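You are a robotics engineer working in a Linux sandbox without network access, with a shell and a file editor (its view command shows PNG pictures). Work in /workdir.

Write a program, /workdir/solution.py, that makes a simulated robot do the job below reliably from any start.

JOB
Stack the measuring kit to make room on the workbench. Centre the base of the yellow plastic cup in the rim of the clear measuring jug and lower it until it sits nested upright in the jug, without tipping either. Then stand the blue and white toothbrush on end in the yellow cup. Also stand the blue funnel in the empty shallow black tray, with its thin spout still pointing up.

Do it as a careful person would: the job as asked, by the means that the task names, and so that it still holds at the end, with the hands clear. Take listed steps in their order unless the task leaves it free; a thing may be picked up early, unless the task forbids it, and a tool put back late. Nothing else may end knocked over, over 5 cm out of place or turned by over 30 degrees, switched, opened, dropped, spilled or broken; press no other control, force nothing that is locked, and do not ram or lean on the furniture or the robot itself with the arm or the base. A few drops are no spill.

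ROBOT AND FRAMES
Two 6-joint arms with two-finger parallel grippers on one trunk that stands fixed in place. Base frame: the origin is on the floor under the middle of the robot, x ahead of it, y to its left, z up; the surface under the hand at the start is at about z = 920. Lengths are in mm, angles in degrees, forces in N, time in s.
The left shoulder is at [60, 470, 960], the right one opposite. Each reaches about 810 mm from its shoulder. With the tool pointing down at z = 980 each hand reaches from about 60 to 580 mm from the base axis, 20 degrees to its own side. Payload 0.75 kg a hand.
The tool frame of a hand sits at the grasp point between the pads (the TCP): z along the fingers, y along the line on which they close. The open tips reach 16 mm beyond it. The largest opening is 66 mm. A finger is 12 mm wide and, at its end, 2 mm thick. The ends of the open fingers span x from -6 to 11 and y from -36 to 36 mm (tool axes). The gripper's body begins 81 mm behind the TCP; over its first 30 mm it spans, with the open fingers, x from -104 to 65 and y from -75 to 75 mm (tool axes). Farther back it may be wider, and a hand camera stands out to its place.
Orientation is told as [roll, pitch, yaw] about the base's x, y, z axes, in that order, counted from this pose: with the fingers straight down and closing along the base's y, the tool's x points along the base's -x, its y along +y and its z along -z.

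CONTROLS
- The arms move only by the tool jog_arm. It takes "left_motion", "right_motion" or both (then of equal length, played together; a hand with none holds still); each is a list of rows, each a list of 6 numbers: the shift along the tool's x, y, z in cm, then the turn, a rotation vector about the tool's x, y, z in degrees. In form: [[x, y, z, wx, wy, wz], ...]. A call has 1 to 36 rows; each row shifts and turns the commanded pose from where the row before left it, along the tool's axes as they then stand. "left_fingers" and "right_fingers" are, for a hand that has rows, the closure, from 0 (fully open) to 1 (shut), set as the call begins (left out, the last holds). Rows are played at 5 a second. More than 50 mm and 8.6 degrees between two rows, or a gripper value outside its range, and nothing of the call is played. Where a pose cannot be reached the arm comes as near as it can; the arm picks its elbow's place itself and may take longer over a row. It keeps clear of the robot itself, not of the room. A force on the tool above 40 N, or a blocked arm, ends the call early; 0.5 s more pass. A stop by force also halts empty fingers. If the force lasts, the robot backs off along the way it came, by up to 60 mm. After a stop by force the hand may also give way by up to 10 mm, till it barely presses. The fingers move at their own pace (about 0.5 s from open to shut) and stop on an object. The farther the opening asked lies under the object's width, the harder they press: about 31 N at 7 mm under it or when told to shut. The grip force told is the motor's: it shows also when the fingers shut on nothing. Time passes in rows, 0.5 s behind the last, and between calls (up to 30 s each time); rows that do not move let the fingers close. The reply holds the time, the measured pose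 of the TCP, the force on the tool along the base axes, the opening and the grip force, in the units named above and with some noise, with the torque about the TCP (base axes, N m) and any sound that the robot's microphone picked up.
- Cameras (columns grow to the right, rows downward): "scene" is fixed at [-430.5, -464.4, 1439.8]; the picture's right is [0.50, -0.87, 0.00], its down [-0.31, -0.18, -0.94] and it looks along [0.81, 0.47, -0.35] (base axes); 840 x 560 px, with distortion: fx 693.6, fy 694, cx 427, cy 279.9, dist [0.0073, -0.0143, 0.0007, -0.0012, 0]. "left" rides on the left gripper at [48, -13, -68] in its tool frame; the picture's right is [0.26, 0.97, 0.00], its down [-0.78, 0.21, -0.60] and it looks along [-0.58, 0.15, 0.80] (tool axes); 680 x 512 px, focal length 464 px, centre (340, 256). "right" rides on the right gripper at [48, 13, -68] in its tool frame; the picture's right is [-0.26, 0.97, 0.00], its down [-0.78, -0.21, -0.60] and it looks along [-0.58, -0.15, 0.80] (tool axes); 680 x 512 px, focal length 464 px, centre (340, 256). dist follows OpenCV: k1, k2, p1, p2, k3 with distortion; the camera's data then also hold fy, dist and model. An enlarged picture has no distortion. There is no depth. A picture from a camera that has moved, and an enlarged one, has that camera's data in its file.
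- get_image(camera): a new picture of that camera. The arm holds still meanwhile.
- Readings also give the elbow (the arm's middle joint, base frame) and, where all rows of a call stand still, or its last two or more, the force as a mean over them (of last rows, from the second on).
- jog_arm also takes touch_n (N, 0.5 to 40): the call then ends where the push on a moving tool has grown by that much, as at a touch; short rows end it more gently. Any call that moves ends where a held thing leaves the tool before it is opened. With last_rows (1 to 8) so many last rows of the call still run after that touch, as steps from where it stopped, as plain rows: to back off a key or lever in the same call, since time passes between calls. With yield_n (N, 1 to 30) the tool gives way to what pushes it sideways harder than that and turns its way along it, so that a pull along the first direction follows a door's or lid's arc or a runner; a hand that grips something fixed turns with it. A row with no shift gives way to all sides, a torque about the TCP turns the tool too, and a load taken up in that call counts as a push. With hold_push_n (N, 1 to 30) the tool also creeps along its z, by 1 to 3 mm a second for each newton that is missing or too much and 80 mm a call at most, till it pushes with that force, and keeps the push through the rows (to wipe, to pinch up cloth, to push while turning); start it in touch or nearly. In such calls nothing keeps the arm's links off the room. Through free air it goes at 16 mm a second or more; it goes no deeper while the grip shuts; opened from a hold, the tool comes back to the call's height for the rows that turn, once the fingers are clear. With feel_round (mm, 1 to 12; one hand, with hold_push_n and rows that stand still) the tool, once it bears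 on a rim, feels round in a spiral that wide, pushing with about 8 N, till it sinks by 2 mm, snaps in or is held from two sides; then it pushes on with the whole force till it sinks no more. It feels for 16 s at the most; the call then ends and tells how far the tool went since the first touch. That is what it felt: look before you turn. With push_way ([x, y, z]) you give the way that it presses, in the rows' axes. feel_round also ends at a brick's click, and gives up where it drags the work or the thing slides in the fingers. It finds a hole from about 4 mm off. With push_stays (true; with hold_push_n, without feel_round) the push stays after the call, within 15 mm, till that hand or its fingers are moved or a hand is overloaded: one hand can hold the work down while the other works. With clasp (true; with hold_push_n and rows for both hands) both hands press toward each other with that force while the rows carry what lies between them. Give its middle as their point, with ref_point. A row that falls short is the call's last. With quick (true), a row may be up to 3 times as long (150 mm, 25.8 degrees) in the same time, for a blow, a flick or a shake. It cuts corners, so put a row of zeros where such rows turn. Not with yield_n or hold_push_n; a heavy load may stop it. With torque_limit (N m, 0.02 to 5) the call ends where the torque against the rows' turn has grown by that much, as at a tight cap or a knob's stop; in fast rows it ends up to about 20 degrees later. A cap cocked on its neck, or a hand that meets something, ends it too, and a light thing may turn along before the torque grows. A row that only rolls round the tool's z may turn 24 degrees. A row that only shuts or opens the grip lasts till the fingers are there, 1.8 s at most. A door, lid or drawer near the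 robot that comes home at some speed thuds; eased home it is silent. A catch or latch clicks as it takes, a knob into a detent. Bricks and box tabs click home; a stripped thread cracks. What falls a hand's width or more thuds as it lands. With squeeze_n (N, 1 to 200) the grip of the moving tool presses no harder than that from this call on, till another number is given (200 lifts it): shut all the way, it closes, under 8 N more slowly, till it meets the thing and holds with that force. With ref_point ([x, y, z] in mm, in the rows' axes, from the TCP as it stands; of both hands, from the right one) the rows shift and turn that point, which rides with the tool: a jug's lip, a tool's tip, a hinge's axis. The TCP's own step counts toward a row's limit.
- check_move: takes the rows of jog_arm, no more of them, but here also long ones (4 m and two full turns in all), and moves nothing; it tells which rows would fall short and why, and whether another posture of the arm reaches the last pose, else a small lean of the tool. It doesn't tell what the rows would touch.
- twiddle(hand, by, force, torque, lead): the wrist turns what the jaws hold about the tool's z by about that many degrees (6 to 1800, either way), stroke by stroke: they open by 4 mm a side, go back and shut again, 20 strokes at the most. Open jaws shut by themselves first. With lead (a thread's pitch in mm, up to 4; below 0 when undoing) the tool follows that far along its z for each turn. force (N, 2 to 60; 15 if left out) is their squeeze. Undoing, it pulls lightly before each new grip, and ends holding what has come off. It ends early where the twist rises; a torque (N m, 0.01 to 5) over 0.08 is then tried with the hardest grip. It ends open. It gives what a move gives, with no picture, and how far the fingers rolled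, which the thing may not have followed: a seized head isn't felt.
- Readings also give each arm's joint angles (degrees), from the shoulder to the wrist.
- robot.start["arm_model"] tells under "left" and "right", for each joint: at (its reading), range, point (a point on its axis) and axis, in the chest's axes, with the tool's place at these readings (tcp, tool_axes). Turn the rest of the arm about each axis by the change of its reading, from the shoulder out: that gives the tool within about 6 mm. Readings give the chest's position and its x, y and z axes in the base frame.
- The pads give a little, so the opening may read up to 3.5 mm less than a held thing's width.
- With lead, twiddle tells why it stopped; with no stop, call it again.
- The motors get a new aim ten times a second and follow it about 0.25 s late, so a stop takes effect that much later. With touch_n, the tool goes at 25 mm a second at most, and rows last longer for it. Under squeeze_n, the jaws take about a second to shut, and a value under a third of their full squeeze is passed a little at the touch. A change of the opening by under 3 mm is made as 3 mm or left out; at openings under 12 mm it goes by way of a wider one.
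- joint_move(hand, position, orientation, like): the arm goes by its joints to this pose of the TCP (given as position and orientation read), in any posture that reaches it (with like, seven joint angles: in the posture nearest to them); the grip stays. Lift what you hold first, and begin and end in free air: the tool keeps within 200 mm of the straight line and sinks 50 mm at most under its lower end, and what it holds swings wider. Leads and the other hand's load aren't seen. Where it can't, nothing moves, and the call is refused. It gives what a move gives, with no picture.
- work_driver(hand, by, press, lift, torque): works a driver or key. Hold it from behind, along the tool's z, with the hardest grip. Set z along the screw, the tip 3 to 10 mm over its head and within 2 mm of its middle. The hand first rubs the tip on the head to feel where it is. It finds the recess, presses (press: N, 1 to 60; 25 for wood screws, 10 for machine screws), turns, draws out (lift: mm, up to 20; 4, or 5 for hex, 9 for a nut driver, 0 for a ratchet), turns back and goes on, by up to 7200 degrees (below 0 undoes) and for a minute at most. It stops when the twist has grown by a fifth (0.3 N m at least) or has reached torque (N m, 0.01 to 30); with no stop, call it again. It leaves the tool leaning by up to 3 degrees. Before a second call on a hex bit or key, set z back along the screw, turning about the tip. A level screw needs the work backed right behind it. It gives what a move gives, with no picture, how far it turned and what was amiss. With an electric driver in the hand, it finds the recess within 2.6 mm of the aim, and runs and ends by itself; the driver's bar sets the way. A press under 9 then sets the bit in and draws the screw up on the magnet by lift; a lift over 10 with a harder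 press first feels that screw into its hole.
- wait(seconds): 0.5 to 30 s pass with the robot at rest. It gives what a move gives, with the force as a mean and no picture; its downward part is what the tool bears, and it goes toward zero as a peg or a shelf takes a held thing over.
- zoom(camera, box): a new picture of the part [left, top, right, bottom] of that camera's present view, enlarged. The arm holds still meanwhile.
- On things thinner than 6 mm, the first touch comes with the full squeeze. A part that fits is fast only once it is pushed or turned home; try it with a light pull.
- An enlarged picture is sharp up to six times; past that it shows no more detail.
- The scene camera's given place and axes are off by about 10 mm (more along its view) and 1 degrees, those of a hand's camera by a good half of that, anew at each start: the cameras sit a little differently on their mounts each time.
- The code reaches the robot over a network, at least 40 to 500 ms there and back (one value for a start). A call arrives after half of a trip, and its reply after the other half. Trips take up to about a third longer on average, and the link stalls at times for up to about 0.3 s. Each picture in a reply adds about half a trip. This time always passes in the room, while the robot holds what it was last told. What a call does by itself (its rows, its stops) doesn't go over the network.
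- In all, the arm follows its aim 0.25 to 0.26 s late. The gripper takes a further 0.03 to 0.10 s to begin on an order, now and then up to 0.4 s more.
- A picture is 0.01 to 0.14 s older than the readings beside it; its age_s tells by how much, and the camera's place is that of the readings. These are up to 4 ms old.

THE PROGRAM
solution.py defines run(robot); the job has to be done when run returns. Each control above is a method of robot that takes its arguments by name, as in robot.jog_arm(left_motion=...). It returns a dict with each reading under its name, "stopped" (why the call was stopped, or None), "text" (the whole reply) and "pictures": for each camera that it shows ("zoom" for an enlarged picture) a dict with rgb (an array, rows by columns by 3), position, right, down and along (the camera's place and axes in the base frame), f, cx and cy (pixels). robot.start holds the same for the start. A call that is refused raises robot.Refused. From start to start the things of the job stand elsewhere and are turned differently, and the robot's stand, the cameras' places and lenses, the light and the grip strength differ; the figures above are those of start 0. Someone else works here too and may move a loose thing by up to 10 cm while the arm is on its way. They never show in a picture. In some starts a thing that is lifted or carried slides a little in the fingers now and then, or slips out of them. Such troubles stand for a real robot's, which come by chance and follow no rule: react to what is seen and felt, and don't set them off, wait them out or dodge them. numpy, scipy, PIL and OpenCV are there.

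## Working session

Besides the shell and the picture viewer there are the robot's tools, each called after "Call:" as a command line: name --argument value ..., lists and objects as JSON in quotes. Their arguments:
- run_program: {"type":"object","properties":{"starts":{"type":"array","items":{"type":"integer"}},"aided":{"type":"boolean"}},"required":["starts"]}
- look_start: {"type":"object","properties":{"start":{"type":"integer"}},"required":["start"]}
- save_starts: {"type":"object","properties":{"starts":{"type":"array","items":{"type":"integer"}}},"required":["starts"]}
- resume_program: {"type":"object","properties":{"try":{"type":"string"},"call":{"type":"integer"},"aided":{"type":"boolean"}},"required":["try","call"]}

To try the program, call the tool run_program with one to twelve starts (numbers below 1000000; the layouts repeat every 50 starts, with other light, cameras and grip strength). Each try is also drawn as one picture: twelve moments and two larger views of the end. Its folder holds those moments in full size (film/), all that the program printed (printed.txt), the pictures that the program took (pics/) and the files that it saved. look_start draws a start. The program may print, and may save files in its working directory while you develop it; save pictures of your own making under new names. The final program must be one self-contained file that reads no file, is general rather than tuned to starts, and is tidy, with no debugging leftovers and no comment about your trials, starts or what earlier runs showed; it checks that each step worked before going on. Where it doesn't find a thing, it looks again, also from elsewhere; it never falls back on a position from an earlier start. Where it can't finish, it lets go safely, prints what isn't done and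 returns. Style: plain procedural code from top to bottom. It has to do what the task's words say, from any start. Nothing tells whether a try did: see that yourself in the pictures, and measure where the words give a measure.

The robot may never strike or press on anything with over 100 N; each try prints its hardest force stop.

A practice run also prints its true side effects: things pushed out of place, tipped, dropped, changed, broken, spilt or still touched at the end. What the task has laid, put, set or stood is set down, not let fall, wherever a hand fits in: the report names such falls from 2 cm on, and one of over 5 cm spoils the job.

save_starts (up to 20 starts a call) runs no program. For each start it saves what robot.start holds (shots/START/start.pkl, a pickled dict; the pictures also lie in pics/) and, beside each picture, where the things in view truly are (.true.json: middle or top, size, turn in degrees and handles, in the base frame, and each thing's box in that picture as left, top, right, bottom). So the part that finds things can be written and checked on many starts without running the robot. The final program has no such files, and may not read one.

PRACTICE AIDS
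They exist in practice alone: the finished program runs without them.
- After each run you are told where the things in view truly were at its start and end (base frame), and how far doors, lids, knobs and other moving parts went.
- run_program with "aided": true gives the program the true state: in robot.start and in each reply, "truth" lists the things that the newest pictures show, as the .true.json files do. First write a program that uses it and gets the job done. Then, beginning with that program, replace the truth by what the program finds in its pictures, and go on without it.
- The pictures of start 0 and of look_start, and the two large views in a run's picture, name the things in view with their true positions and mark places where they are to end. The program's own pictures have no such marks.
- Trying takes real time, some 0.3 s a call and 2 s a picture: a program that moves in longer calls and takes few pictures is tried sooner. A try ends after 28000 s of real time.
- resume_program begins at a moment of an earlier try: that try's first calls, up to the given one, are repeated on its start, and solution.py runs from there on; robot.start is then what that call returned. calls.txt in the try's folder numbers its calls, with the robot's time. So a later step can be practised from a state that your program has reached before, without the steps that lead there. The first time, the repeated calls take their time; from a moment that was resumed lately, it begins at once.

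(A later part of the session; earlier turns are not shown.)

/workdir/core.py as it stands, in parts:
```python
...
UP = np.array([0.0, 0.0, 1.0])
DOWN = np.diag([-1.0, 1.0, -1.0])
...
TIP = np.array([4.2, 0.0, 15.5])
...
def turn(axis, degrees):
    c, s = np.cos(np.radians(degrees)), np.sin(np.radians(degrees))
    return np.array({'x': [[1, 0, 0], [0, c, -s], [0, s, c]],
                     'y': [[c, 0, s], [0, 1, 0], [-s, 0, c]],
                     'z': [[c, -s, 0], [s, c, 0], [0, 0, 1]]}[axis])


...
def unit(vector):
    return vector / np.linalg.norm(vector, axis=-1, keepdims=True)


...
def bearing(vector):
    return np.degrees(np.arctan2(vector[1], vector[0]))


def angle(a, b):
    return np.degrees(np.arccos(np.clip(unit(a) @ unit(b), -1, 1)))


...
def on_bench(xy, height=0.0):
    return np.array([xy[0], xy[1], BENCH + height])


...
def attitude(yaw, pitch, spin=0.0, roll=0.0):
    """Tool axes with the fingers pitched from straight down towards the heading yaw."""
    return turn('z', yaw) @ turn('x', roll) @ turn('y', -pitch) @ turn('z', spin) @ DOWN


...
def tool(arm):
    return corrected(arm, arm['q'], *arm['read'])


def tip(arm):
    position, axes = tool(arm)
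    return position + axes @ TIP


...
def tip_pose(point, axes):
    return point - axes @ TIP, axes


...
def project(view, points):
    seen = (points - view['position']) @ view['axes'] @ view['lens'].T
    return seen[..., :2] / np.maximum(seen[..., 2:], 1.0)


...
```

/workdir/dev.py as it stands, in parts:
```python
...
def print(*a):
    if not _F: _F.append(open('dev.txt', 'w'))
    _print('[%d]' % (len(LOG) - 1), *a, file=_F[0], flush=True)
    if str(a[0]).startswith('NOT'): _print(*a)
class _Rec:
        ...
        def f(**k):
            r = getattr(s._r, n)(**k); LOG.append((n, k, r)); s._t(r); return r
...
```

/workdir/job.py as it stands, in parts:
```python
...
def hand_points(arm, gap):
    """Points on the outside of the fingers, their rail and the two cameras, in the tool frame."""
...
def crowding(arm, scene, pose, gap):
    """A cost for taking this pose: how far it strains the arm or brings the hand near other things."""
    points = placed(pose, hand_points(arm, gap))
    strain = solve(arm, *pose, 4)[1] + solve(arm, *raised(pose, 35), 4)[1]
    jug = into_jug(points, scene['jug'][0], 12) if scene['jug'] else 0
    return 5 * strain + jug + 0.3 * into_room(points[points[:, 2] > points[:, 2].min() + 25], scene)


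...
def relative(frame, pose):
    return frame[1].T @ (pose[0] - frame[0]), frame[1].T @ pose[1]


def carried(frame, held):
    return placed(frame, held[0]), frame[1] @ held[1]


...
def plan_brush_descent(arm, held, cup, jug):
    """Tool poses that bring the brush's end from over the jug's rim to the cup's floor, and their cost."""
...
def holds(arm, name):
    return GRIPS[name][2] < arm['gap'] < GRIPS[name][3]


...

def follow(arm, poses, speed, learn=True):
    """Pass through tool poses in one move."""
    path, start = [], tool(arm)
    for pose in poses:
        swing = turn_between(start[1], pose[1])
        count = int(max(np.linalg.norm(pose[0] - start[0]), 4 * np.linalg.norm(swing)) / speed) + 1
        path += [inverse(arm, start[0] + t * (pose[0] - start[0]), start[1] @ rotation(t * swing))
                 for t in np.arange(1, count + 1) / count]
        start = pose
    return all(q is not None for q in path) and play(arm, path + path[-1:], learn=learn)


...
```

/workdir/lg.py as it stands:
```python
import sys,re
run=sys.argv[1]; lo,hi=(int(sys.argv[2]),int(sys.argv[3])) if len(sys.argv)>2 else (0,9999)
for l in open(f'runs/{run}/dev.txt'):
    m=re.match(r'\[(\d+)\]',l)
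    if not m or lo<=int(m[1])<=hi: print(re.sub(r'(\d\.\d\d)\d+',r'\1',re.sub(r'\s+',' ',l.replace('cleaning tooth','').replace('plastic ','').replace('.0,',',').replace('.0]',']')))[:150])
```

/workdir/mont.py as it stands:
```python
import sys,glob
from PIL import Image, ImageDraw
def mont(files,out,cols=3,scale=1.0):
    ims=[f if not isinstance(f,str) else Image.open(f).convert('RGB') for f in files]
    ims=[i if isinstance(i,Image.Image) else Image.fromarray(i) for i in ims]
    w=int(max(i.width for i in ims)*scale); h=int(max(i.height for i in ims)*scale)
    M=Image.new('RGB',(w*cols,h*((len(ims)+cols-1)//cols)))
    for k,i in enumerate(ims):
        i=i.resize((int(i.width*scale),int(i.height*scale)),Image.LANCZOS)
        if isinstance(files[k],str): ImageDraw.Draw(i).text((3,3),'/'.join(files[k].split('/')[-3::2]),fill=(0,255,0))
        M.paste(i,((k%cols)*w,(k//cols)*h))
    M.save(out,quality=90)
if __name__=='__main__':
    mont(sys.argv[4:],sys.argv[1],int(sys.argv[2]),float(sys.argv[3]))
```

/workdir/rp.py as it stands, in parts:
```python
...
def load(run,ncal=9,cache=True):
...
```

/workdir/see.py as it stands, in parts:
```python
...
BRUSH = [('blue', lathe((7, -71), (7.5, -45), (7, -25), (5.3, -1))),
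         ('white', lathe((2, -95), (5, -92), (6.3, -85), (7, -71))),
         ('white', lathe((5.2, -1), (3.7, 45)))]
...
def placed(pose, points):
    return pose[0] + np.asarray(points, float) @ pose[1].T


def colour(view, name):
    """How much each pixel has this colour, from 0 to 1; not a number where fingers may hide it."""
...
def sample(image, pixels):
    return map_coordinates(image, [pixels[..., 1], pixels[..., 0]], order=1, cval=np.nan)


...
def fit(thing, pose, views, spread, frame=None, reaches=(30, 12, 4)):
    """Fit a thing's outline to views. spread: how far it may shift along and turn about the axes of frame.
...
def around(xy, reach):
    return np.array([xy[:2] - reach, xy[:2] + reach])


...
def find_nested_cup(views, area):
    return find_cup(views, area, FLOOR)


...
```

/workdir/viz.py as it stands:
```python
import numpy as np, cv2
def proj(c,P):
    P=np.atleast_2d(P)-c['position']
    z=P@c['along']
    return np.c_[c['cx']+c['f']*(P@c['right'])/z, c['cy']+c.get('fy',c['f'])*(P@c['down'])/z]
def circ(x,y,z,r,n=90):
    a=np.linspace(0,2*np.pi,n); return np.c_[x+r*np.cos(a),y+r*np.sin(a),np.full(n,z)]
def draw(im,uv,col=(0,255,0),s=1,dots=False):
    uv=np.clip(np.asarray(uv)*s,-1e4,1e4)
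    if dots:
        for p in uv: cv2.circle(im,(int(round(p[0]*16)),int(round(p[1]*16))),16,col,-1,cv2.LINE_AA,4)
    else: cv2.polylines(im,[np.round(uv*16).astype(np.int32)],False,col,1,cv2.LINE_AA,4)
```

View /workdir/v/a.jpg

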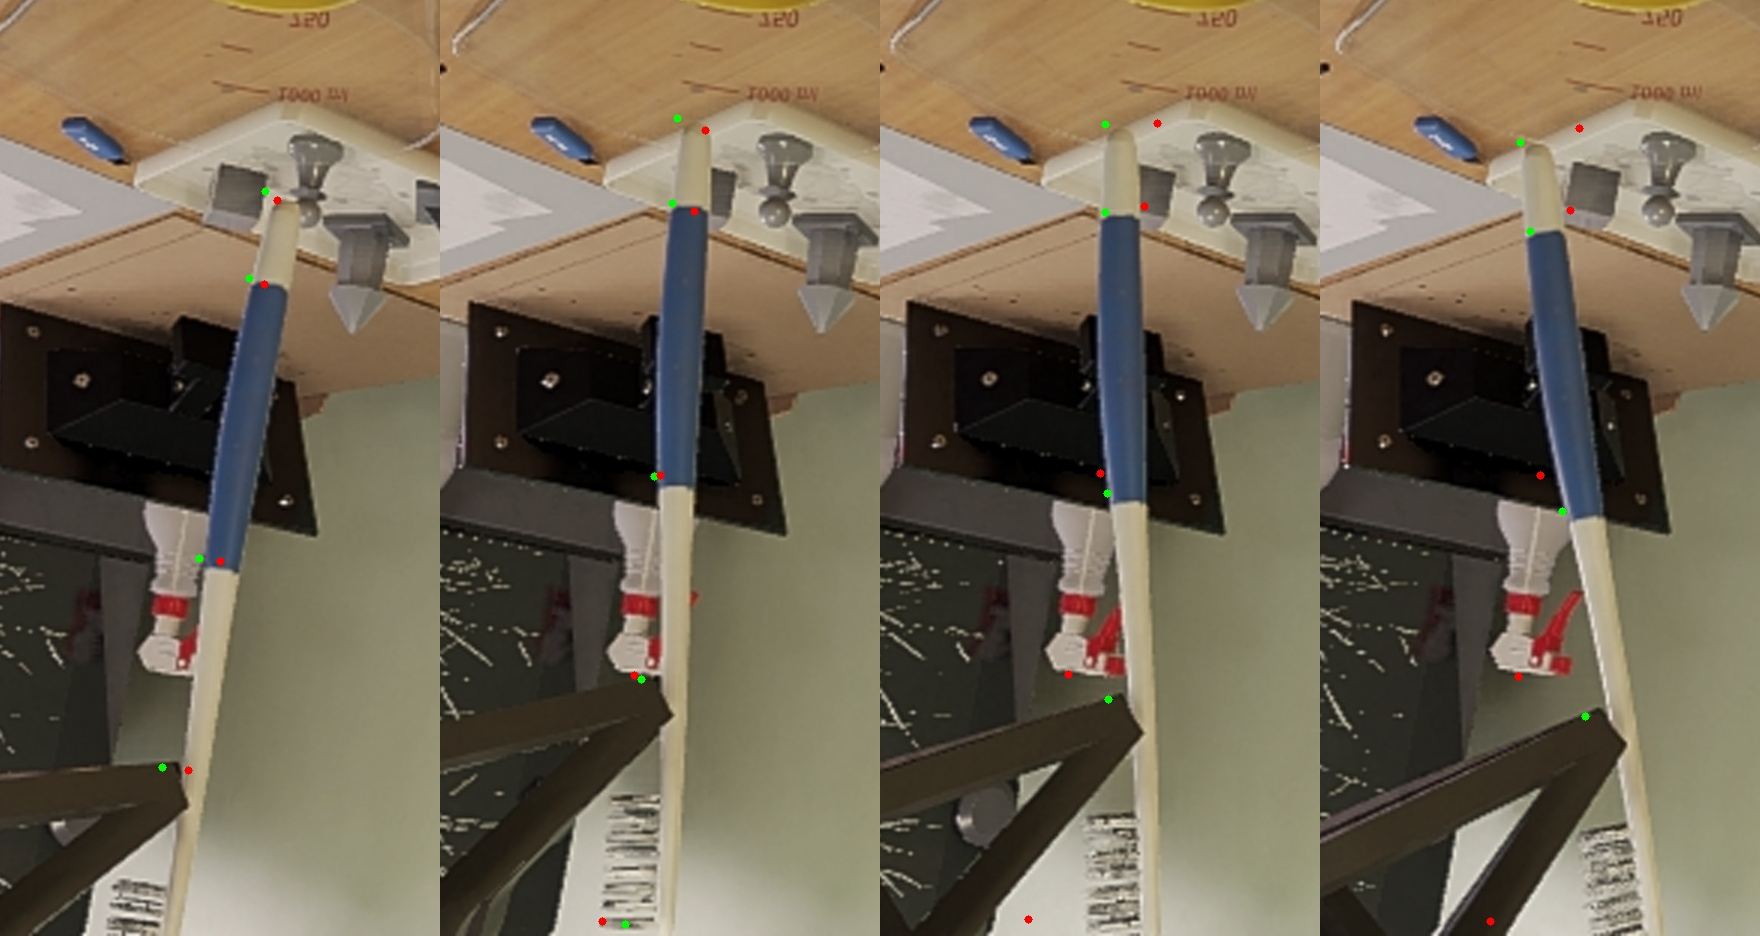

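```bash
cd /workdir && for r in runs/01[012]_start*; do echo -n "$(basename $r): "; python - $r <<'EOF'
import sys,re,numpy as np
t=open(sys.argv[1]+'/dev.txt').read()
out=[]
for m in re.finditer(r'\[(\d+)\] in hand \d+ \d+ [\d.]+ \[(.*?)\] \[(.*?)\] was \[(.*?)\] \[(.*?)\] gap ([\d.]+)',t):
    a,b,c,d=[np.array(m[k].split(),float) for k in (2,3,4,5)]; g=float(m[6])
    if g<5 or g>12: out.append('%s%.0f/%.0f'%('c' if g<5 else 'f',(a-c)[2],np.linalg.norm(b-d)))
print(' '.join(out), '| SLIP' if 'left the tool' in t else '')
EOF
done; python lg.py 011_start17 | grep -B14 -A12 "left the tool" | cut -c1-150
```

```text
010_start0: 010_start2: 010_start3: 010_start4: 010_start5: 010_start6: 011_start15: c-0/1 c1/1 c-0/0 f-2/2 f1/0 
011_start16: c-1/1 c1/1 c-0/0 f-4/2 f1/1 
011_start17: c-1/1 c2/2 c-0/0 f-0/2 f-0/1 | SLIP
011_start2: c-1/0 c1/1 c0/0 f-5/1 f-4/1 
011_start5: c5/3 c-2/0 c-1/0 f0/2 f-2/0 
011_start6: c-1/1 c0/1 c0/0 f-1/2 f1/1 
011_start7: c-1/1 c1/1 c0/1 f-1/1 f5/1 
011_start9: c-1/1 c1/1 c-0/0 f-2/2 f2/1 
012_start1: c-2/1 c2/0 c-0/0 c-1/0 f-2/2 f1/0 
012_start10: c-1/1 c0/0 c0/0 f-1/2 f1/0 
012_start11: c-3/4 c9/8 c-0/0 c1/1 f-1/2 f2/0 
012_start12: c-1/1 c1/0 c-0/0 f-1/2 f6/0 
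012_start13: c-1/1 c0/0 c-0/0 f-1/2 f-2/1 
012_start14: c0/1 c1/0 c0/0 c0/0 f-2/2 f2/0 
012_start17: c0/1 c5/1 c-1/0 f-2/2 f-1/1 | SLIP
012_start18: c-1/1 c2/0 c-1/0 f-0/2 f1/0 | SLIP
012_start19: c2/2 c2/1 c-1/0 f0/2 f2/1 
012_start3: c-2/1 c0/0 c0/0 f-2/2 f0/0 
012_start54: c-1/0 c1/0 c-0/0 f-0/1 f0/0 
012_start8: c-1/1 c1/0 c-1/1 f-2/2 f2/1 
[56] T cup [402, -9, 988] tilt 7 yaw 76.0 
[57] T cup [398, -11, 978] tilt 11 yaw 76.0 
[57] down [-0.6 -1.4 1.9] 
[58] T cup [397, -12, 977] tilt 7 yaw 69.0 
[59] T cup [389, -7, 974] tilt 0 yaw 70.0 
[65] post nested cup [ 1.7 -0.5 0. ] 
[70] close brush 87 0.82 [-0.1 -0.3 0. ] 
[72] close brush 80 0.75 [ 1.2 -1.9 0. ] 
[74] brush down [-0.2 0.1 1. ] 25.00 
[75] brush up [0.6 0.2 3.5] 
[76] T brush [309, -310, 929] tilt 1 yaw -56.0 
[77] T brush [310, -309, 947] tilt 1 yaw -56.0 
[78] T brush [308, -310, 1196] tilt 5 yaw -56.0 
[79] T brush [505, -100, 928] tilt 11 yaw -21.0 
[79] right arm stopped: stopped in row 19 (right hand): the held thing left the tool; the commanded pose is now the measured one 
[83] stands 0.0 
[83] stands 0.0 
[85] post nested cup [ 1.5 -0.5 0. ] 
[94] close brush 110 0.89 [ 0.7 -0.7 0. ] 
[100] close brush 125 0.82 [ 0.7 -0.2 0. ] 
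[103] post nested cup [ 2.2 -1.9 0. ] 
[108] close brush 108 0.88 [ 0.9 -0.7 0. ] 
[110] close brush 128 0.85 [ 0.8 -0.5 0. ] 
[113] post nested cup [ 0.5 -0.5 0. ] 
[119] close brush 109 0.89 [ 1. -1. 0.] 
[121] close brush 122 0.82 [ 0.4 -0.3 0. ] 
[124] post nested cup [ 1.6 -1.1 0. ] Traceback (most recent call last):
  File "<stdin>", line 2, in <module>
FileNotFoundError: [Errno 2] No such file or directory: 'runs/010_start0/dev.txt'
Traceback (most recent call last):
  File "<stdin>", line 2, in <module>
FileNotFoundError: [Errno 2] No such file or directory: 'runs/010_start2/dev.txt'
Traceback (most recent call last):
  File "<stdin>", line 2, in <module>
FileNotFoundError: [Errno 2] No such file or directory: 'runs/010_start3/dev.txt'
Traceback (most recent call last):
  File "<stdin>", line 2, in <module>
FileNotFoundError: [Errno 2] No such file or directory: 'runs/010_start4/dev.txt'
Traceback (most recent call last):
  File "<stdin>", line 2, in <module>
FileNotFoundError: [Errno 2] No such file or directory: 'runs/010_start5/dev.txt'
Traceback (most recent call last):
  File "<stdin>", line 2, in <module>
FileNotFoundError: [Errno 2] No such file or directory: 'runs/010_start6/dev.txt'
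```

```bash
cd /workdir && cat kin.py; python - <<'EOF'
import pickle
L=pickle.load(open('runs/012_start17/log.pkl','rb'))
for k in (123,124,125,126,128,130):
    n,a,r=L[k]; print(k,n,len(a.get('right_motion',[])),r['t'],r['right_finger_gap'],r['right_grip_force'],list(r['pictures']) if 'pictures' in r else None)
print(L[130][2]['text'][:1500])
EOF
```

```text
"""kinematic dry run: perfect robot, truth instead of pictures; reports unreachable moves and clearances"""
import sys,pickle,builtins,traceback
from multiprocessing import Pool
from rp import *
for f in ('core','see','job'): exec(open(f+'.py').read())
LAY=pickle.load(open('layouts.pkl','rb'))
A0,V0=load('010_start0')
H=map_heights(A0['right']['views']+A0['left']['views'])*0
def one(seed):
    rng=np.random.default_rng(seed); l=LAY[seed%20]; notes=[]
    def P(n,z=0): t=l[n]; return on_bench(t.get('centre',t.get('top')),z),turn('z',t['yaw'])
    W={'cup':(P('plastic cup')[0],np.eye(3)),'funnel':P('funnel'),'tray':P('draining tray')}
    W['jug']=(P('jug^')[0] if 'jug^' in l else P('measuring jug')[0] if 'measuring jug' in l else on_bench((420,-90)),np.eye(3))
    b=P('cleaning toothbrush',5); W['brush']=(b[0],b[1]@turn('y',90))
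    who=None
    if seed>=20:
        who=['cup','brush','funnel','cup','jug','tray'][(seed//20)%6]
        for _ in range(100):
            p=W[who][0]+rng.uniform(45,100)*heading(rng.uniform(0,360)); R={'cup':40,'brush':20,'funnel':70,'tray':100,'jug':75}
            def pts(n,p): return [p+W[n][1][:,2]*k for k in (-90,-45,0,45,90)] if n=='brush' else [p]
            if 300<p[0]<620 and all(np.linalg.norm((a-c)[:2])>R[who]+R[n]+10 for n in R if n!=who for a in pts(who,p) for c in pts(n,W[n][0])): W[who]=(p,W[who][1]); break
    G=globals(); arms={h:dict(a) for h,a in A0.items()}; held={}; worst={}
    for a in arms.values():
        a['offset']=np.r_[0,rng.normal(0,[.3,.3,2,2,2])]; a['q']=inverse(a,*station(a,*SURVEY[-1]))-a['offset']; a['read']=forward(a,a['q']); a['gap']=66
    def note(k,v):
        if v>worst.get(k,(0,))[0]: worst[k]=(round(v),sys._getframe(3).f_code.co_name+'<'+sys._getframe(4).f_code.co_name+'<'+sys._getframe(5).f_code.co_name)
    def play(arm,path,gap=None,*a,**k):
        if gap is not None:
            if gap==0:
                n=min(('cup','brush','funnel'),key=lambda n:np.linalg.norm((W[n][0]-tip(arm))[:2])); held[arm['hand']]=(n,relative(tool(arm),W[n])); gap={'cup':3,'brush':8,'funnel':15}[n]
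            elif arm['hand'] in held:
                n=held.pop(arm['hand'])[0]
                if n=='cup': W['cup']=(on_bench(W['cup'][0]),np.eye(3)); notes.append('off%d'%apart(W['cup'],W['jug']))
                if n=='funnel': W['funnel']=(on_bench(W['funnel'][0]),W['funnel'][1])
            arm['gap']=gap
        for q in path:
            arm['q']=q-arm['offset']; arm['read']=forward(arm,arm['q']); T=tool(arm); pts=placed(T,hand_points(arm,arm['gap']))
            note('hand-jug',into_jug(pts,W['jug'][0],0)); note('hand-bench',BENCH-3-pts[:,2].min())
            if arm['hand'] in held:
                n,h=held[arm['hand']]; W[n]=carried(T,h); p=np.vstack([placed(W[n],x) for _,x in GRIPS[n][0]]); note(n+'-jug',into_jug(p,W['jug'][0],3)); note(n+'-bench',BENCH-4-p[:,2].min())
            if W['brush'][0][2]>1000 and held.get(arm['hand'],[0])[0]!='brush' and arm['gap']>30:
                d=np.linalg.norm((pts-W['jug'][0])[:,:2],axis=1); note('hand-brush',np.max(np.minimum(75-d,1130-pts[:,2])))
        return True
    G['play']=play; G['look']=lambda arm:{'position':np.zeros(3)}
    for n in FINDERS: FINDERS[n]=(lambda n:lambda v,a:W['cup' if n=='nested cup' else n])(n)
    G['find_nested_cup']=FINDERS['cup']; G['find_tray']=FINDERS['tray']; G['find_jug']=FINDERS['jug']
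    G['fit']=lambda t,p,*a,**k:(p,100,1.0)
    G['jug_around']=lambda v,c:W['jug'] if apart(c,W['jug'])<26 else None
    G['stands_in']=lambda v,c:W['brush'][0][2]>1000
    G['print']=lambda *a:notes.append(a[0]) if str(a[0]).startswith(('putting','the ')) else None
    go0=G.setdefault('go0',G['go']); f0=G.setdefault('f0',G['follow'])
    def go(arm,pose,*a,**k):
        if inverse(arm,*pose) is None: notes.append('unreach:'+sys._getframe(1).f_code.co_name+'<'+sys._getframe(2).f_code.co_name+str(solve(arm,*pose)[0].round()))
        elif k.get('straight',True) and line_path(arm,tool(arm),pose,a[0] if a else 30) is None: notes.append('noline:'+sys._getframe(1).f_code.co_name+'<'+sys._getframe(2).f_code.co_name)
        return go0(arm,pose,*a,**k)
    def follow(*a,**k):
        r=f0(*a,**k)
        if not r: notes.append('nofollow:'+sys._getframe(1).f_code.co_name)
        return r
    G['go']=go; G['follow']=follow
    scene=dict(W,heights=H.copy())
    try: r=[nest_cup(arms['right'],arms['left'],scene)]; r+=[r[0] and stand_brush(arms['right'],arms['left'],scene),stand_funnel(arms['left'],arms['right'],scene)]
    except Exception: return seed,traceback.format_exc()
    notes=list(dict.fromkeys(notes)); worst={k:v for k,v in worst.items() if v[0]>0}
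    if all(r) and not worst and len(notes)==1 and int(notes[0][3:])<16: return None
    return seed,who,who and W[who][0][:2].round(),r,notes[:5],worst
if __name__=='__main__':
    with Pool() as p:
        for r in p.imap(one,range(int(sys.argv[1]),int(sys.argv[2]))):
            if r: builtins.print(*r)
123 jog_arm 5 327.7 7.6 33.2 []
124 jog_arm 5 329.6 7.6 33.0 []
125 jog_arm 21 334.8 7.3 33.0 []
126 jog_arm 28 341.3 6.7 32.9 []
128 jog_arm 4 343.9 6.7 33.1 []
130 jog_arm 14 347.7 0.0 25.5 []
t: 347.7
left_position: [264.7, 255.6, 1197.8]
left_orientation: [5.4, -34.6, -52.3]
left_contact_force: [4.1, -1.2, 7.0]
left_wrist_torque: [0.25, 0.28, -0.04]
left_finger_gap: 65.9
left_grip_force: 0.1
left_joint angles: [48.5, -29.6, 0.0, 97.8, -3.4, 77.0, -2.4]
left_elbow: [-4.0, 541.9, 1250.0]
right_position: [401.8, 7.7, 1149.1]
right_orientation: [-0.2, 50.5, -141.5]
right_contact_force: [0.9, -1.8, -0.5]
right_wrist_torque: [0.02, 0.15, 0.01]
right_finger_gap: 0.0
right_grip_force: 25.5
right_joint angles: [59.8, 17.0, 0.0, 64.1, -20.6, 52.2, -153.1]
right_elbow: [133.0, -345.0, 1230.1]
right joints allow a turn about the tool's z of: [320.0, -20.0]
chest position: [-0.0, -0.0, 960.1]
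chest axes: [[1.0, 0.0, 0.0], [0.0, 1.0, 0.0], [0.0, 0.0, 1.0]]
stopped in row 8 (right hand): the held thing left the tool; the commanded pose is now the measured one
```

```bash
cd /workdir && cat > gaps.py <<'EOF'
from rp import *
import sys,glob
exec(open('job.py').read())
for d in sorted(sum([glob.glob(f'runs/{a}_start*') for a in sys.argv[1:]],[])):
    L=pickle.load(open(d+'/log.pkl','rb')); out=[]; T=None; on=False
    for k,(n,a,r) in enumerate(L):
        for t in r.get('truth') or []:
            if 'brush' in t['name']: T=t
        if n=='jog_arm' and 'right_motion' in a:
            if a.get('right_fingers')==1 and r['right_finger_gap']>5: on=True; out.append('\n     ')
            elif 'right_fingers' in a: on=False
            if on:
                R=Rotation.from_euler('xyz',r['right_orientation'],degrees=True).as_matrix()@DOWN
                ax=(turn('z',T['yaw'])@turn('y',90-T['tilt']))[:,2] if T else np.zeros(3)
                out.append('%.1f(%.0f)'%(r['right_finger_gap'],np.degrees(np.arcsin(R[:,2]@ax))))
                if r['right_finger_gap']<3: on=False
    print(d[5:],' '.join(out))
EOF
python gaps.py 011 012
```

```text
011_start15 
      7.5(-22) 7.5(-22) 7.5(-24) 7.5(-46) 7.5(-19) 7.5(-19) 7.5(-48) 7.5(-27) 7.5(-20) 7.5(-21) 7.5(-21)
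011_start16 
      8.4(-35) 8.4(-35) 8.4(-26) 8.4(-24) 8.4(-24) 8.4(-24) 8.4(-24)
011_start17 
      7.3(-23) 7.3(-23) 7.3(-28) 0.0(12)
011_start2 
      7.0(-24) 7.0(-24) 7.0(-24) 7.0(-24) 7.0(-24) 7.0(-25) 7.0(-24)
011_start5 
      7.1(-26) 7.1(-26) 7.1(-26) 7.1(-48) 7.1(-25) 7.1(-25) 7.1(-26) 7.1(-25)
011_start6 
      7.9(-25) 7.9(-25) 7.9(-25) 7.9(-33) 7.9(-27) 7.9(-26) 7.9(-26) 7.9(-26)
011_start7 
      6.9(-29) 6.9(-28) 6.9(-29) 6.9(-33) 6.9(-24) 6.9(-25) 6.9(-25) 6.9(-26)
011_start9 
      8.0(-23) 8.0(-24) 8.0(-32) 8.0(-25) 8.0(-25) 8.0(-25) 8.0(-24)
012_start1 
      8.2(-26) 8.2(-26) 8.2(-25) 8.2(-25) 8.2(-26) 8.2(-25) 8.2(-26)
012_start10 
      7.5(-27) 7.5(-27) 7.5(-28) 7.5(-26) 7.5(-26) 7.5(-26) 7.5(-26)
012_start11 
      8.0(-23) 8.0(-31) 8.0(-31) 7.4(-32) 7.4(-32) 7.4(-32) 7.4(-33) 7.4(-33) 7.4(-33)
012_start12 
      7.9(-27) 7.9(-26) 7.9(-26) 7.3(-39) 7.3(-27) 7.3(-27) 7.3(-28) 7.3(-26)
012_start13 
      8.4(-28) 8.4(-28) 8.4(-37) 8.2(-29) 8.2(-29) 8.2(-28) 8.2(-28)
012_start14 
      7.4(-28) 7.4(-29) 7.4(-29) 7.4(-30) 7.4(-25) 7.4(-25) 7.4(-25) 7.4(-25)
012_start17 
      7.8(-23) 7.8(-29) 7.8(-30) 7.8(-30) 7.6(-48) 7.6(-41) 7.6(-31) 7.6(-52) 7.6(-39) 7.6(-30) 7.6(-50) 7.6(-40) 7.6(-31) 7.6(-31) 7.6(-31) 7.6(-49) 7.6(-42) 7.6(-31) 7.6(-28) 
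      7.6(-22) 7.6(-23) 7.3(-29) 6.7(-30) 6.7(-30) 0.0(-14)
012_start18 
      8.2(-28) 8.2(-28) 0.0(-38) 
      8.9(-30) 8.9(-29) 8.9(-29) 7.9(-30) 7.9(-25) 7.9(-25) 7.9(-25) 7.9(-25)
012_start19 
      7.8(-25) 7.8(-25) 7.8(-25) 7.8(-39) 7.8(-27) 7.8(-27) 7.8(-26) 7.8(-27)
012_start3 
      8.1(-26) 8.1(-26) 8.1(-27) 8.1(-25) 8.1(-25) 8.1(-25) 8.1(-25) 8.1(-24)
012_start54 
      8.3(-28) 8.3(-28) 8.3(-27) 8.3(-36) 8.3(-25) 8.3(-25) 8.3(-25) 8.3(-25)
012_start8 
      7.6(-25) 7.6(-26) 7.6(-23) 7.6(-47) 7.6(-25) 7.6(-24) 7.6(-25) 7.6(-25) 7.6(-24)
```

```bash
cd /workdir && cat > cov.py <<'EOF'
from rp import *
from multiprocessing import Pool
exec(open('job.py').read())
A0,V0=load('010_start0')
for a in A0.values(): a['offset']=np.zeros(6)
jug=(on_bench((400,-60)),np.eye(3))
scene=dict(jug=jug,cup=jug,heights=np.zeros((128,280),np.float32))
def grasp_at(arm,brush,lean,spin,at=46):
    axes=attitude(bearing(-brush[1][:,2]),lean,spin)
    sink=np.min((hand_points(arm,30)[:4]-TIP)@axes[2])
    return tip_pose(on_bench(placed(brush,(0,0,at)),-sink),axes)
LATER={}
for h,arm in A0.items():
    b=(on_bench((300,-300),5),turn('y',90))
    for lean in range(0,36,5):
        for spin in (0,180): LATER[h,lean,spin]=plan_brush_descent(arm,relative(grasp_at(arm,b,lean,spin),b),jug[0],jug[0])[1]
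def one(p):
    out=[]
    for yaw in range(0,360,30):
        b=(on_bench(p,5),turn('z',yaw)@turn('y',90))
        if np.min(np.linalg.norm((placed(b,np.outer([-95,-45,0,45,95],UP))-jug[0])[:,:2],axis=1))<58: continue
        r=[]
        for h,arm in A0.items():
            r.append(min(crowding(arm,scene,grasp_at(arm,b,l,s),30)+LATER[h,l,s] for l in range(0,36,5) for s in (0,180))<15)
        for h,arm in A0.items():
            r.append(min(crowding(arm,scene,grasp_at(arm,b,l,s,at),30) for l in range(-50,51,10) for s in (0,180) for at in (-60,-20,20,46))<10)
        out.append(r)
    return np.array(out).reshape(-1,4)
if __name__=='__main__':
    print({k:round(v) for k,v in LATER.items()})
    xs,ys=range(280,641,60),range(-460,161,60)
    with Pool() as p: R=dict(zip(product(xs,ys),p.map(one,list(product(xs,ys)))))
    for name,cols in (('right',[0]),('right+left',[0,1]),('right+relay',[0,2]),('r+l+relay',[0,1,2]),('all',[0,1,2,3])):
        print(name,'y=',list(ys))
        for x in xs: print('  x',x,' '.join('%4d'%(100*R[x,y][:,cols].any(axis=1).mean()) if len(R[x,y]) else '   -' for y in ys))
EOF
time python cov.py
```

```text
{('right', 0, 0): 40, ('right', 0, 180): 34, ('right', 5, 0): 32, ('right', 5, 180): 23, ('right', 10, 0): 18, ('right', 10, 180): 14, ('right', 15, 0): 7, ('right', 15, 180): 14, ('right', 20, 0): 3, ('right', 20, 180): 14, ('right', 25, 0): 1, ('right', 25, 180): 8, ('right', 30, 0): 1, ('right', 30, 180): 2, ('right', 35, 0): 1, ('right', 35, 180): 0, ('left', 0, 0): 40, ('left', 0, 180): 34, ('left', 5, 0): 32, ('left', 5, 180): 23, ('left', 10, 0): 18, ('left', 10, 180): 14, ('left', 15, 0): 7, ('left', 15, 180): 14, ('left', 20, 0): 3, ('left', 20, 180): 14, ('left', 25, 0): 77, ('left', 25, 180): 96, ('left', 30, 0): 164, ('left',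 30, 180): 189, ('left', 35, 0): 336, ('left', 35, 180): 373}
right y= [-460, -400, -340, -280, -220, -160, -100, -40, 20, 80, 140]
  x 280  100  100  100   91   66   50   50   37   30   16   25
  x 340  100  100  100   83   58   37    0    0   12    8    8
  x 400  100  100  100   75   58   33    -    -    0    0    0
  x 460  100  100  100   91   50   25    0    0    0    0    0
  x 520  100  100   83   75   33   25   12    0    0    0    0
  x 580   58   58   50   50   41   16   16    0    0    0    0
  x 640   41   41   41   33   33   25   16    8    0    0    0
right+left y= [-460, -400, -340, -280, -220, -160, -100, -40, 20, 80, 140]
  x 280  100  100  100   91   66   50   50   37   50   58   91
  x 340  100  100  100   83   58   37    0    0   25   50   66
  x 400  100  100  100   75   58   33    -    -    0   40   58
  x 460  100  100  100   91   50   25    0    0   12   33   50
  x 520  100  100   83   75   33   25   12    0    0   25   41
  x 580   58   58   50   50   41   16   16    0    0   16   25
  x 640   41   41   41   33   33   25   16    8    0    0    8
right+relay y= [-460, -400, -340, -280, -220, -160, -100, -40, 20, 80, 140]
  x 280  100  100  100  100  100  100  100   75   80   83   66
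  x 340  100  100  100  100  100  100   16    0   37   41   50
  x 400  100  100  100  100  100   66    -    -    0   20    0
  x 460  100  100  100  100  100   62   16    0    0    0    0
  x 520  100  100  100  100  100   83   25    0    0    0    0
  x 580  100  100  100  100   83   83   58   33    0    0    0
  x 640   83   83   83   66   66   58   50   33    0    0    0
r+l+relay y= [-460, -400, -340, -280, -220, -160, -100, -40, 20, 80, 140]
  x 280  100  100  100  100  100  100  100   75   90   91  100
  x 340  100  100  100  100  100  100   16    0   50   75   83
  x 400  100  100  100  100  100   66    -    -    0   60   58
  x 460  100  100  100  100  100   62   16    0   12   33   50
  x 520  100  100  100  100  100   83   25    0    0   25   41
  x 580  100  100  100  100   83   83   58   33    0   16   25
  x 640   83   83   83   66   66   58   50   33    0    0    8
all y= [-460, -400, -340, -280, -220, -160, -100, -40, 20, 80, 140]
  x 280  100  100  100  100  100  100  100  100  100  100  100
  x 340  100  100  100  100  100  100   16    0   87  100  100
  x 400  100  100  100  100  100   66    -    -   16  100  100
  x 460  100  100  100  100  100   62   16    0   50   83  100
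  x 520  100  100  100  100  100   83   25   25   40   83  100
  x 580  100  100  100  100   83   83   58   33   33   66   83
  x 640   83   83   83   66   66   58   50   50   33   50   50
real	0m34.838s
user	1m7.250s
sys	0m0.191s
```

```bash
cd /workdir && python - <<'EOF'
import re
s=open('job.py').read()
s=s.replace('''def follow(arm, poses, speed, learn=True):''','''def brush_in_hand(arm, held, view):
    """The same for the brush, which the fingers hide from their own camera: its blue grip is sought in a side view."""
    frame, along = tool(arm), range(-67, -4, 6)
    grip = [(x, 0, z) for x in (-3, 3) for z in along]
    beside = [(x, 0, z) for x in (-11, 11) for z in along] + [(x, 0, z) for x in (-2, 2) for z in (-86, -81, -76, 4, 9, 14)]
    shifts, options = np.array(list(product(range(-14, 15, 2), [0], range(-14, 15, 2)))), []
    for pivot in np.arange(-30, 31, 1.5):
        turned = carried((TIP - turn('y', pivot) @ TIP, turn('y', pivot)), held)
        inside, outside = (np.nan_to_num(sample(colour(view, 'blue'), project(view, placed(frame, placed(turned, spots) + shifts[:, None]))))
                           for spots in (grip, beside))
        scores = inside.mean(axis=1) - outside.mean(axis=1) - np.linalg.norm(shifts, axis=1) / 200 - abs(pivot) / 300
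        options.append((scores.max(), (turned[0] + shifts[np.argmax(scores)], turned[1])))
    score, now = max(options, key=lambda option: option[0])
    now = relative(frame, fit(BRUSH[:1], carried(frame, now), [view], [2, 0, 2, 0, 1.5, 0], (tip(arm), frame[1]), (5, 3))[0])
    print('brush in hand', round(score, 2), now[0], now[1][:, 2] * 57.3, 'was', held[0], held[1][:, 2] * 57.3, 'gap', arm['gap'])
    return now if holds(arm, 'brush') and score > 0.2 else None


def follow(arm, poses, speed, learn=True):''')
open('job.py','w').write(s)
EOF
cat > ih3.py <<'EOF'
from rp import *
from multiprocessing import Pool
exec(open('job.py').read())
import sys,re,glob,builtins
SC=[]
def print(*a): SC.append(a[1])
def one(d):
    run=d[5:]; arms,V=load(run); R=arms['right']; out=[]
    txt=open(f'runs/{run}/dev.txt').read()
    H={int(m[1]):[np.array(m[k].split(),float) for k in (2,3,4,5)] for m in re.finditer(r'\[(\d+)\] (?:brush in hand|in hand \d+ \d+) [-\d.]+ \[(.*?)\] \[(.*?)\] was \[(.*?)\] \[(.*?)\]',txt)}
    B={int(m[1]):np.array(m[2].split(),float) for m in re.finditer(r'\[(\d+)\] post nested cup \[(.*?)\]',txt)}
    held=None; last=-99
    for v in V['left']:
        q,read,gap=v['both']['right']; t=v['truth'].get('cleaning toothbrush')
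        if 4<gap<12 and t and t['centre'][2]>1100 and v['call'] in H:
            R['q'],R['read'],R['gap']=q,read,gap; fr=tool(R)
            v['position']=v['position']+B[max(k for k in B if k<v['call'])]
            p,a,p0,a0=H[v['call']]
            if v['call']-last>8:
                z=unit(a0); y=unit(np.array([0,1,0])-z*z[1]); held=(p0,np.c_[np.cross(y,z),y,z])
            last=v['call']
            now=brush_in_hand(R,held,v); held=now or held
            ax=(turn('z',t['yaw'])@turn('y',90-t['tilt']))[:,2]; foot=np.array(t['centre'])-95*ax
            c=np.array(v['truth']['plastic cup']['centre'])-[0,0,50]; cup=find_nested_cup([v],around(c,100))[0]
            e=lambda p,a:fr[1].T@0*0 if 0 else (placed(fr,p-95*a)-cup-foot+c)
            out.append('%s %d sc %.2f new %s %.1f | old %s %.1f'%(run,v['call'],SC[-1],e(held[0],held[1][:,2]),angle(fr[1]@held[1][:,2],ax),e(p,a/57.3),angle(fr[1]@a,ax)))
    return '\n'.join(out)
if __name__=='__main__':
    with Pool() as p:
        for r in p.imap(one,sorted(sum([glob.glob(f'runs/{a}_start*') for a in sys.argv[1:]],[]))): builtins.print(r)
EOF
time python ih3.py 011 012 2>&1 | head -70
```

```text
012_start1 103 sc 0.86 new [ 2.7  1.7 -0.5] 0.7 | old [ 3.8  0.4 -1.4] 0.5
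012_start1 105 sc 0.87 new [ 2.6  1.  -1.7] 0.4 | old [ 4.6 -1.1 -2.2] 0.3
012_start10 79 sc 0.86 new [-1.5  0.7 -0.3] 1.4 | old [ 0.1 -0.4 -1.6] 1.1
012_start10 81 sc 0.85 new [-0.2  1.6 -1.7] 0.6 | old [ 0.8 -2.9 -3. ] 1.7
012_start11 85 sc 0.84 new [4.1 0.8 0.8] 0.6 | old [ 6.6 -4.4 -0.1] 2.7
012_start11 87 sc 0.87 new [2.3 1.4 1.5] 1.3 | old [11.4 -4.8 -1.1] 4.8
012_start11 89 sc 0.87 new [1.7 0.7 1.8] 1.8 | old [16.8 -2.8 -6.6] 10.1
012_start11 91 sc 0.85 new [1.6 0.9 1.1] 2.3 | old [ 19.4  -5.9 -12. ] 13.5
012_start12 87 sc 0.88 new [5.3 3.1 0.9] 1.2 | old [4.9 0.1 0.7] 1.3
012_start12 89 sc 0.89 new [3.2 1.  1.3] 1.2 | old [ 4.9 -4.3  0.2] 3.2
012_start13 86 sc 0.86 new [ 0.2  0.4 -0. ] 1.5 | old [ 3.4 -2.6 -0.7] 1.5
012_start13 88 sc 0.89 new [ 1.1 -0.1  0.6] 1.4 | old [ 6.2 -6.6 -0.8] 2.9
012_start14 101 sc 0.91 new [ 1.4  1.6 -0.6] 0.6 | old [ 5.  -1.  -1.3] 1.0
012_start14 103 sc 0.89 new [ 0.6  1.2 -1.3] 0.7 | old [ 3.7 -1.3 -2.4] 0.8
012_start17 83 sc 0.82 new [ 1.4 -2.1 -2.7] 1.0 | old [ 4.9 -2.7 -3.6] 1.3
012_start17 87 sc 0.90 new [ 1.4 -1.1 -2.7] 1.1 | old [ 9.9 -8.5 -3.7] 4.3
012_start17 91 sc 0.82 new [ 0.6  4.5 -2.4] 1.9 | old [10.  -5.7 -5.5] 3.2
012_start17 95 sc 0.89 new [-1.1  2.2 -1.6] 1.3 | old [ 6.7 -5.2 -4.3] 1.7
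012_start17 97 sc 0.91 new [-1.5  2.8 -2.5] 1.4 | old [ 8.8 -8.  -4. ] 2.9
012_start17 127 sc 0.84 new [ 1.8 -0.5 -1.7] 0.3 | old [ 3.3 -2.8 -3.3] 1.0
012_start17 129 sc 0.90 new [ 2.3  0.  -3.5] 0.4 | old [ 7.3 -5.9 -4.9] 2.7
012_start18 111 sc 0.87 new [2.2 1.6 0.3] 0.5 | old [ 3.8 -1.  -0.1] 1.0
012_start18 113 sc 0.87 new [ 3.   2.1 -0.2] 0.5 | old [ 7.  -1.8 -0.8] 1.6
012_start19 90 sc 0.89 new [ 2.5 -1.9 -1.7] 0.9 | old [ 2.9 -5.7 -2.1] 2.2
012_start19 92 sc 0.90 new [ 0.9 -0.6 -1. ] 1.3 | old [ 2.5 -5.3 -1.7] 2.4
012_start3 84 sc 0.80 new [ 1.6  0.9 -0.2] 1.2 | old [ 2.9 -1.5 -1.1] 1.1
012_start3 86 sc 0.81 new [ 1.1  0.2 -0.8] 0.9 | old [ 2.2 -3.  -1.1] 1.5
012_start54 86 sc 0.81 new [ 1.9 -0.8 -2.1] 0.5 | old [ 2.2 -2.6 -1.5] 0.9
012_start54 88 sc 0.82 new [ 3.3  0.8 -3. ] 1.0 | old [ 6.8 -3.6 -3.5] 1.8
012_start8 102 sc 0.85 new [2.5 2.1 1. ] 1.0 | old [ 6.  -2.4 -0.2] 1.2
012_start8 104 sc 0.87 new [1.7 1.4 0.7] 1.5 | old [ 2.7  1.  -0.9] 1.1
real	0m47.244s
user	1m26.654s
sys	0m2.350s
```

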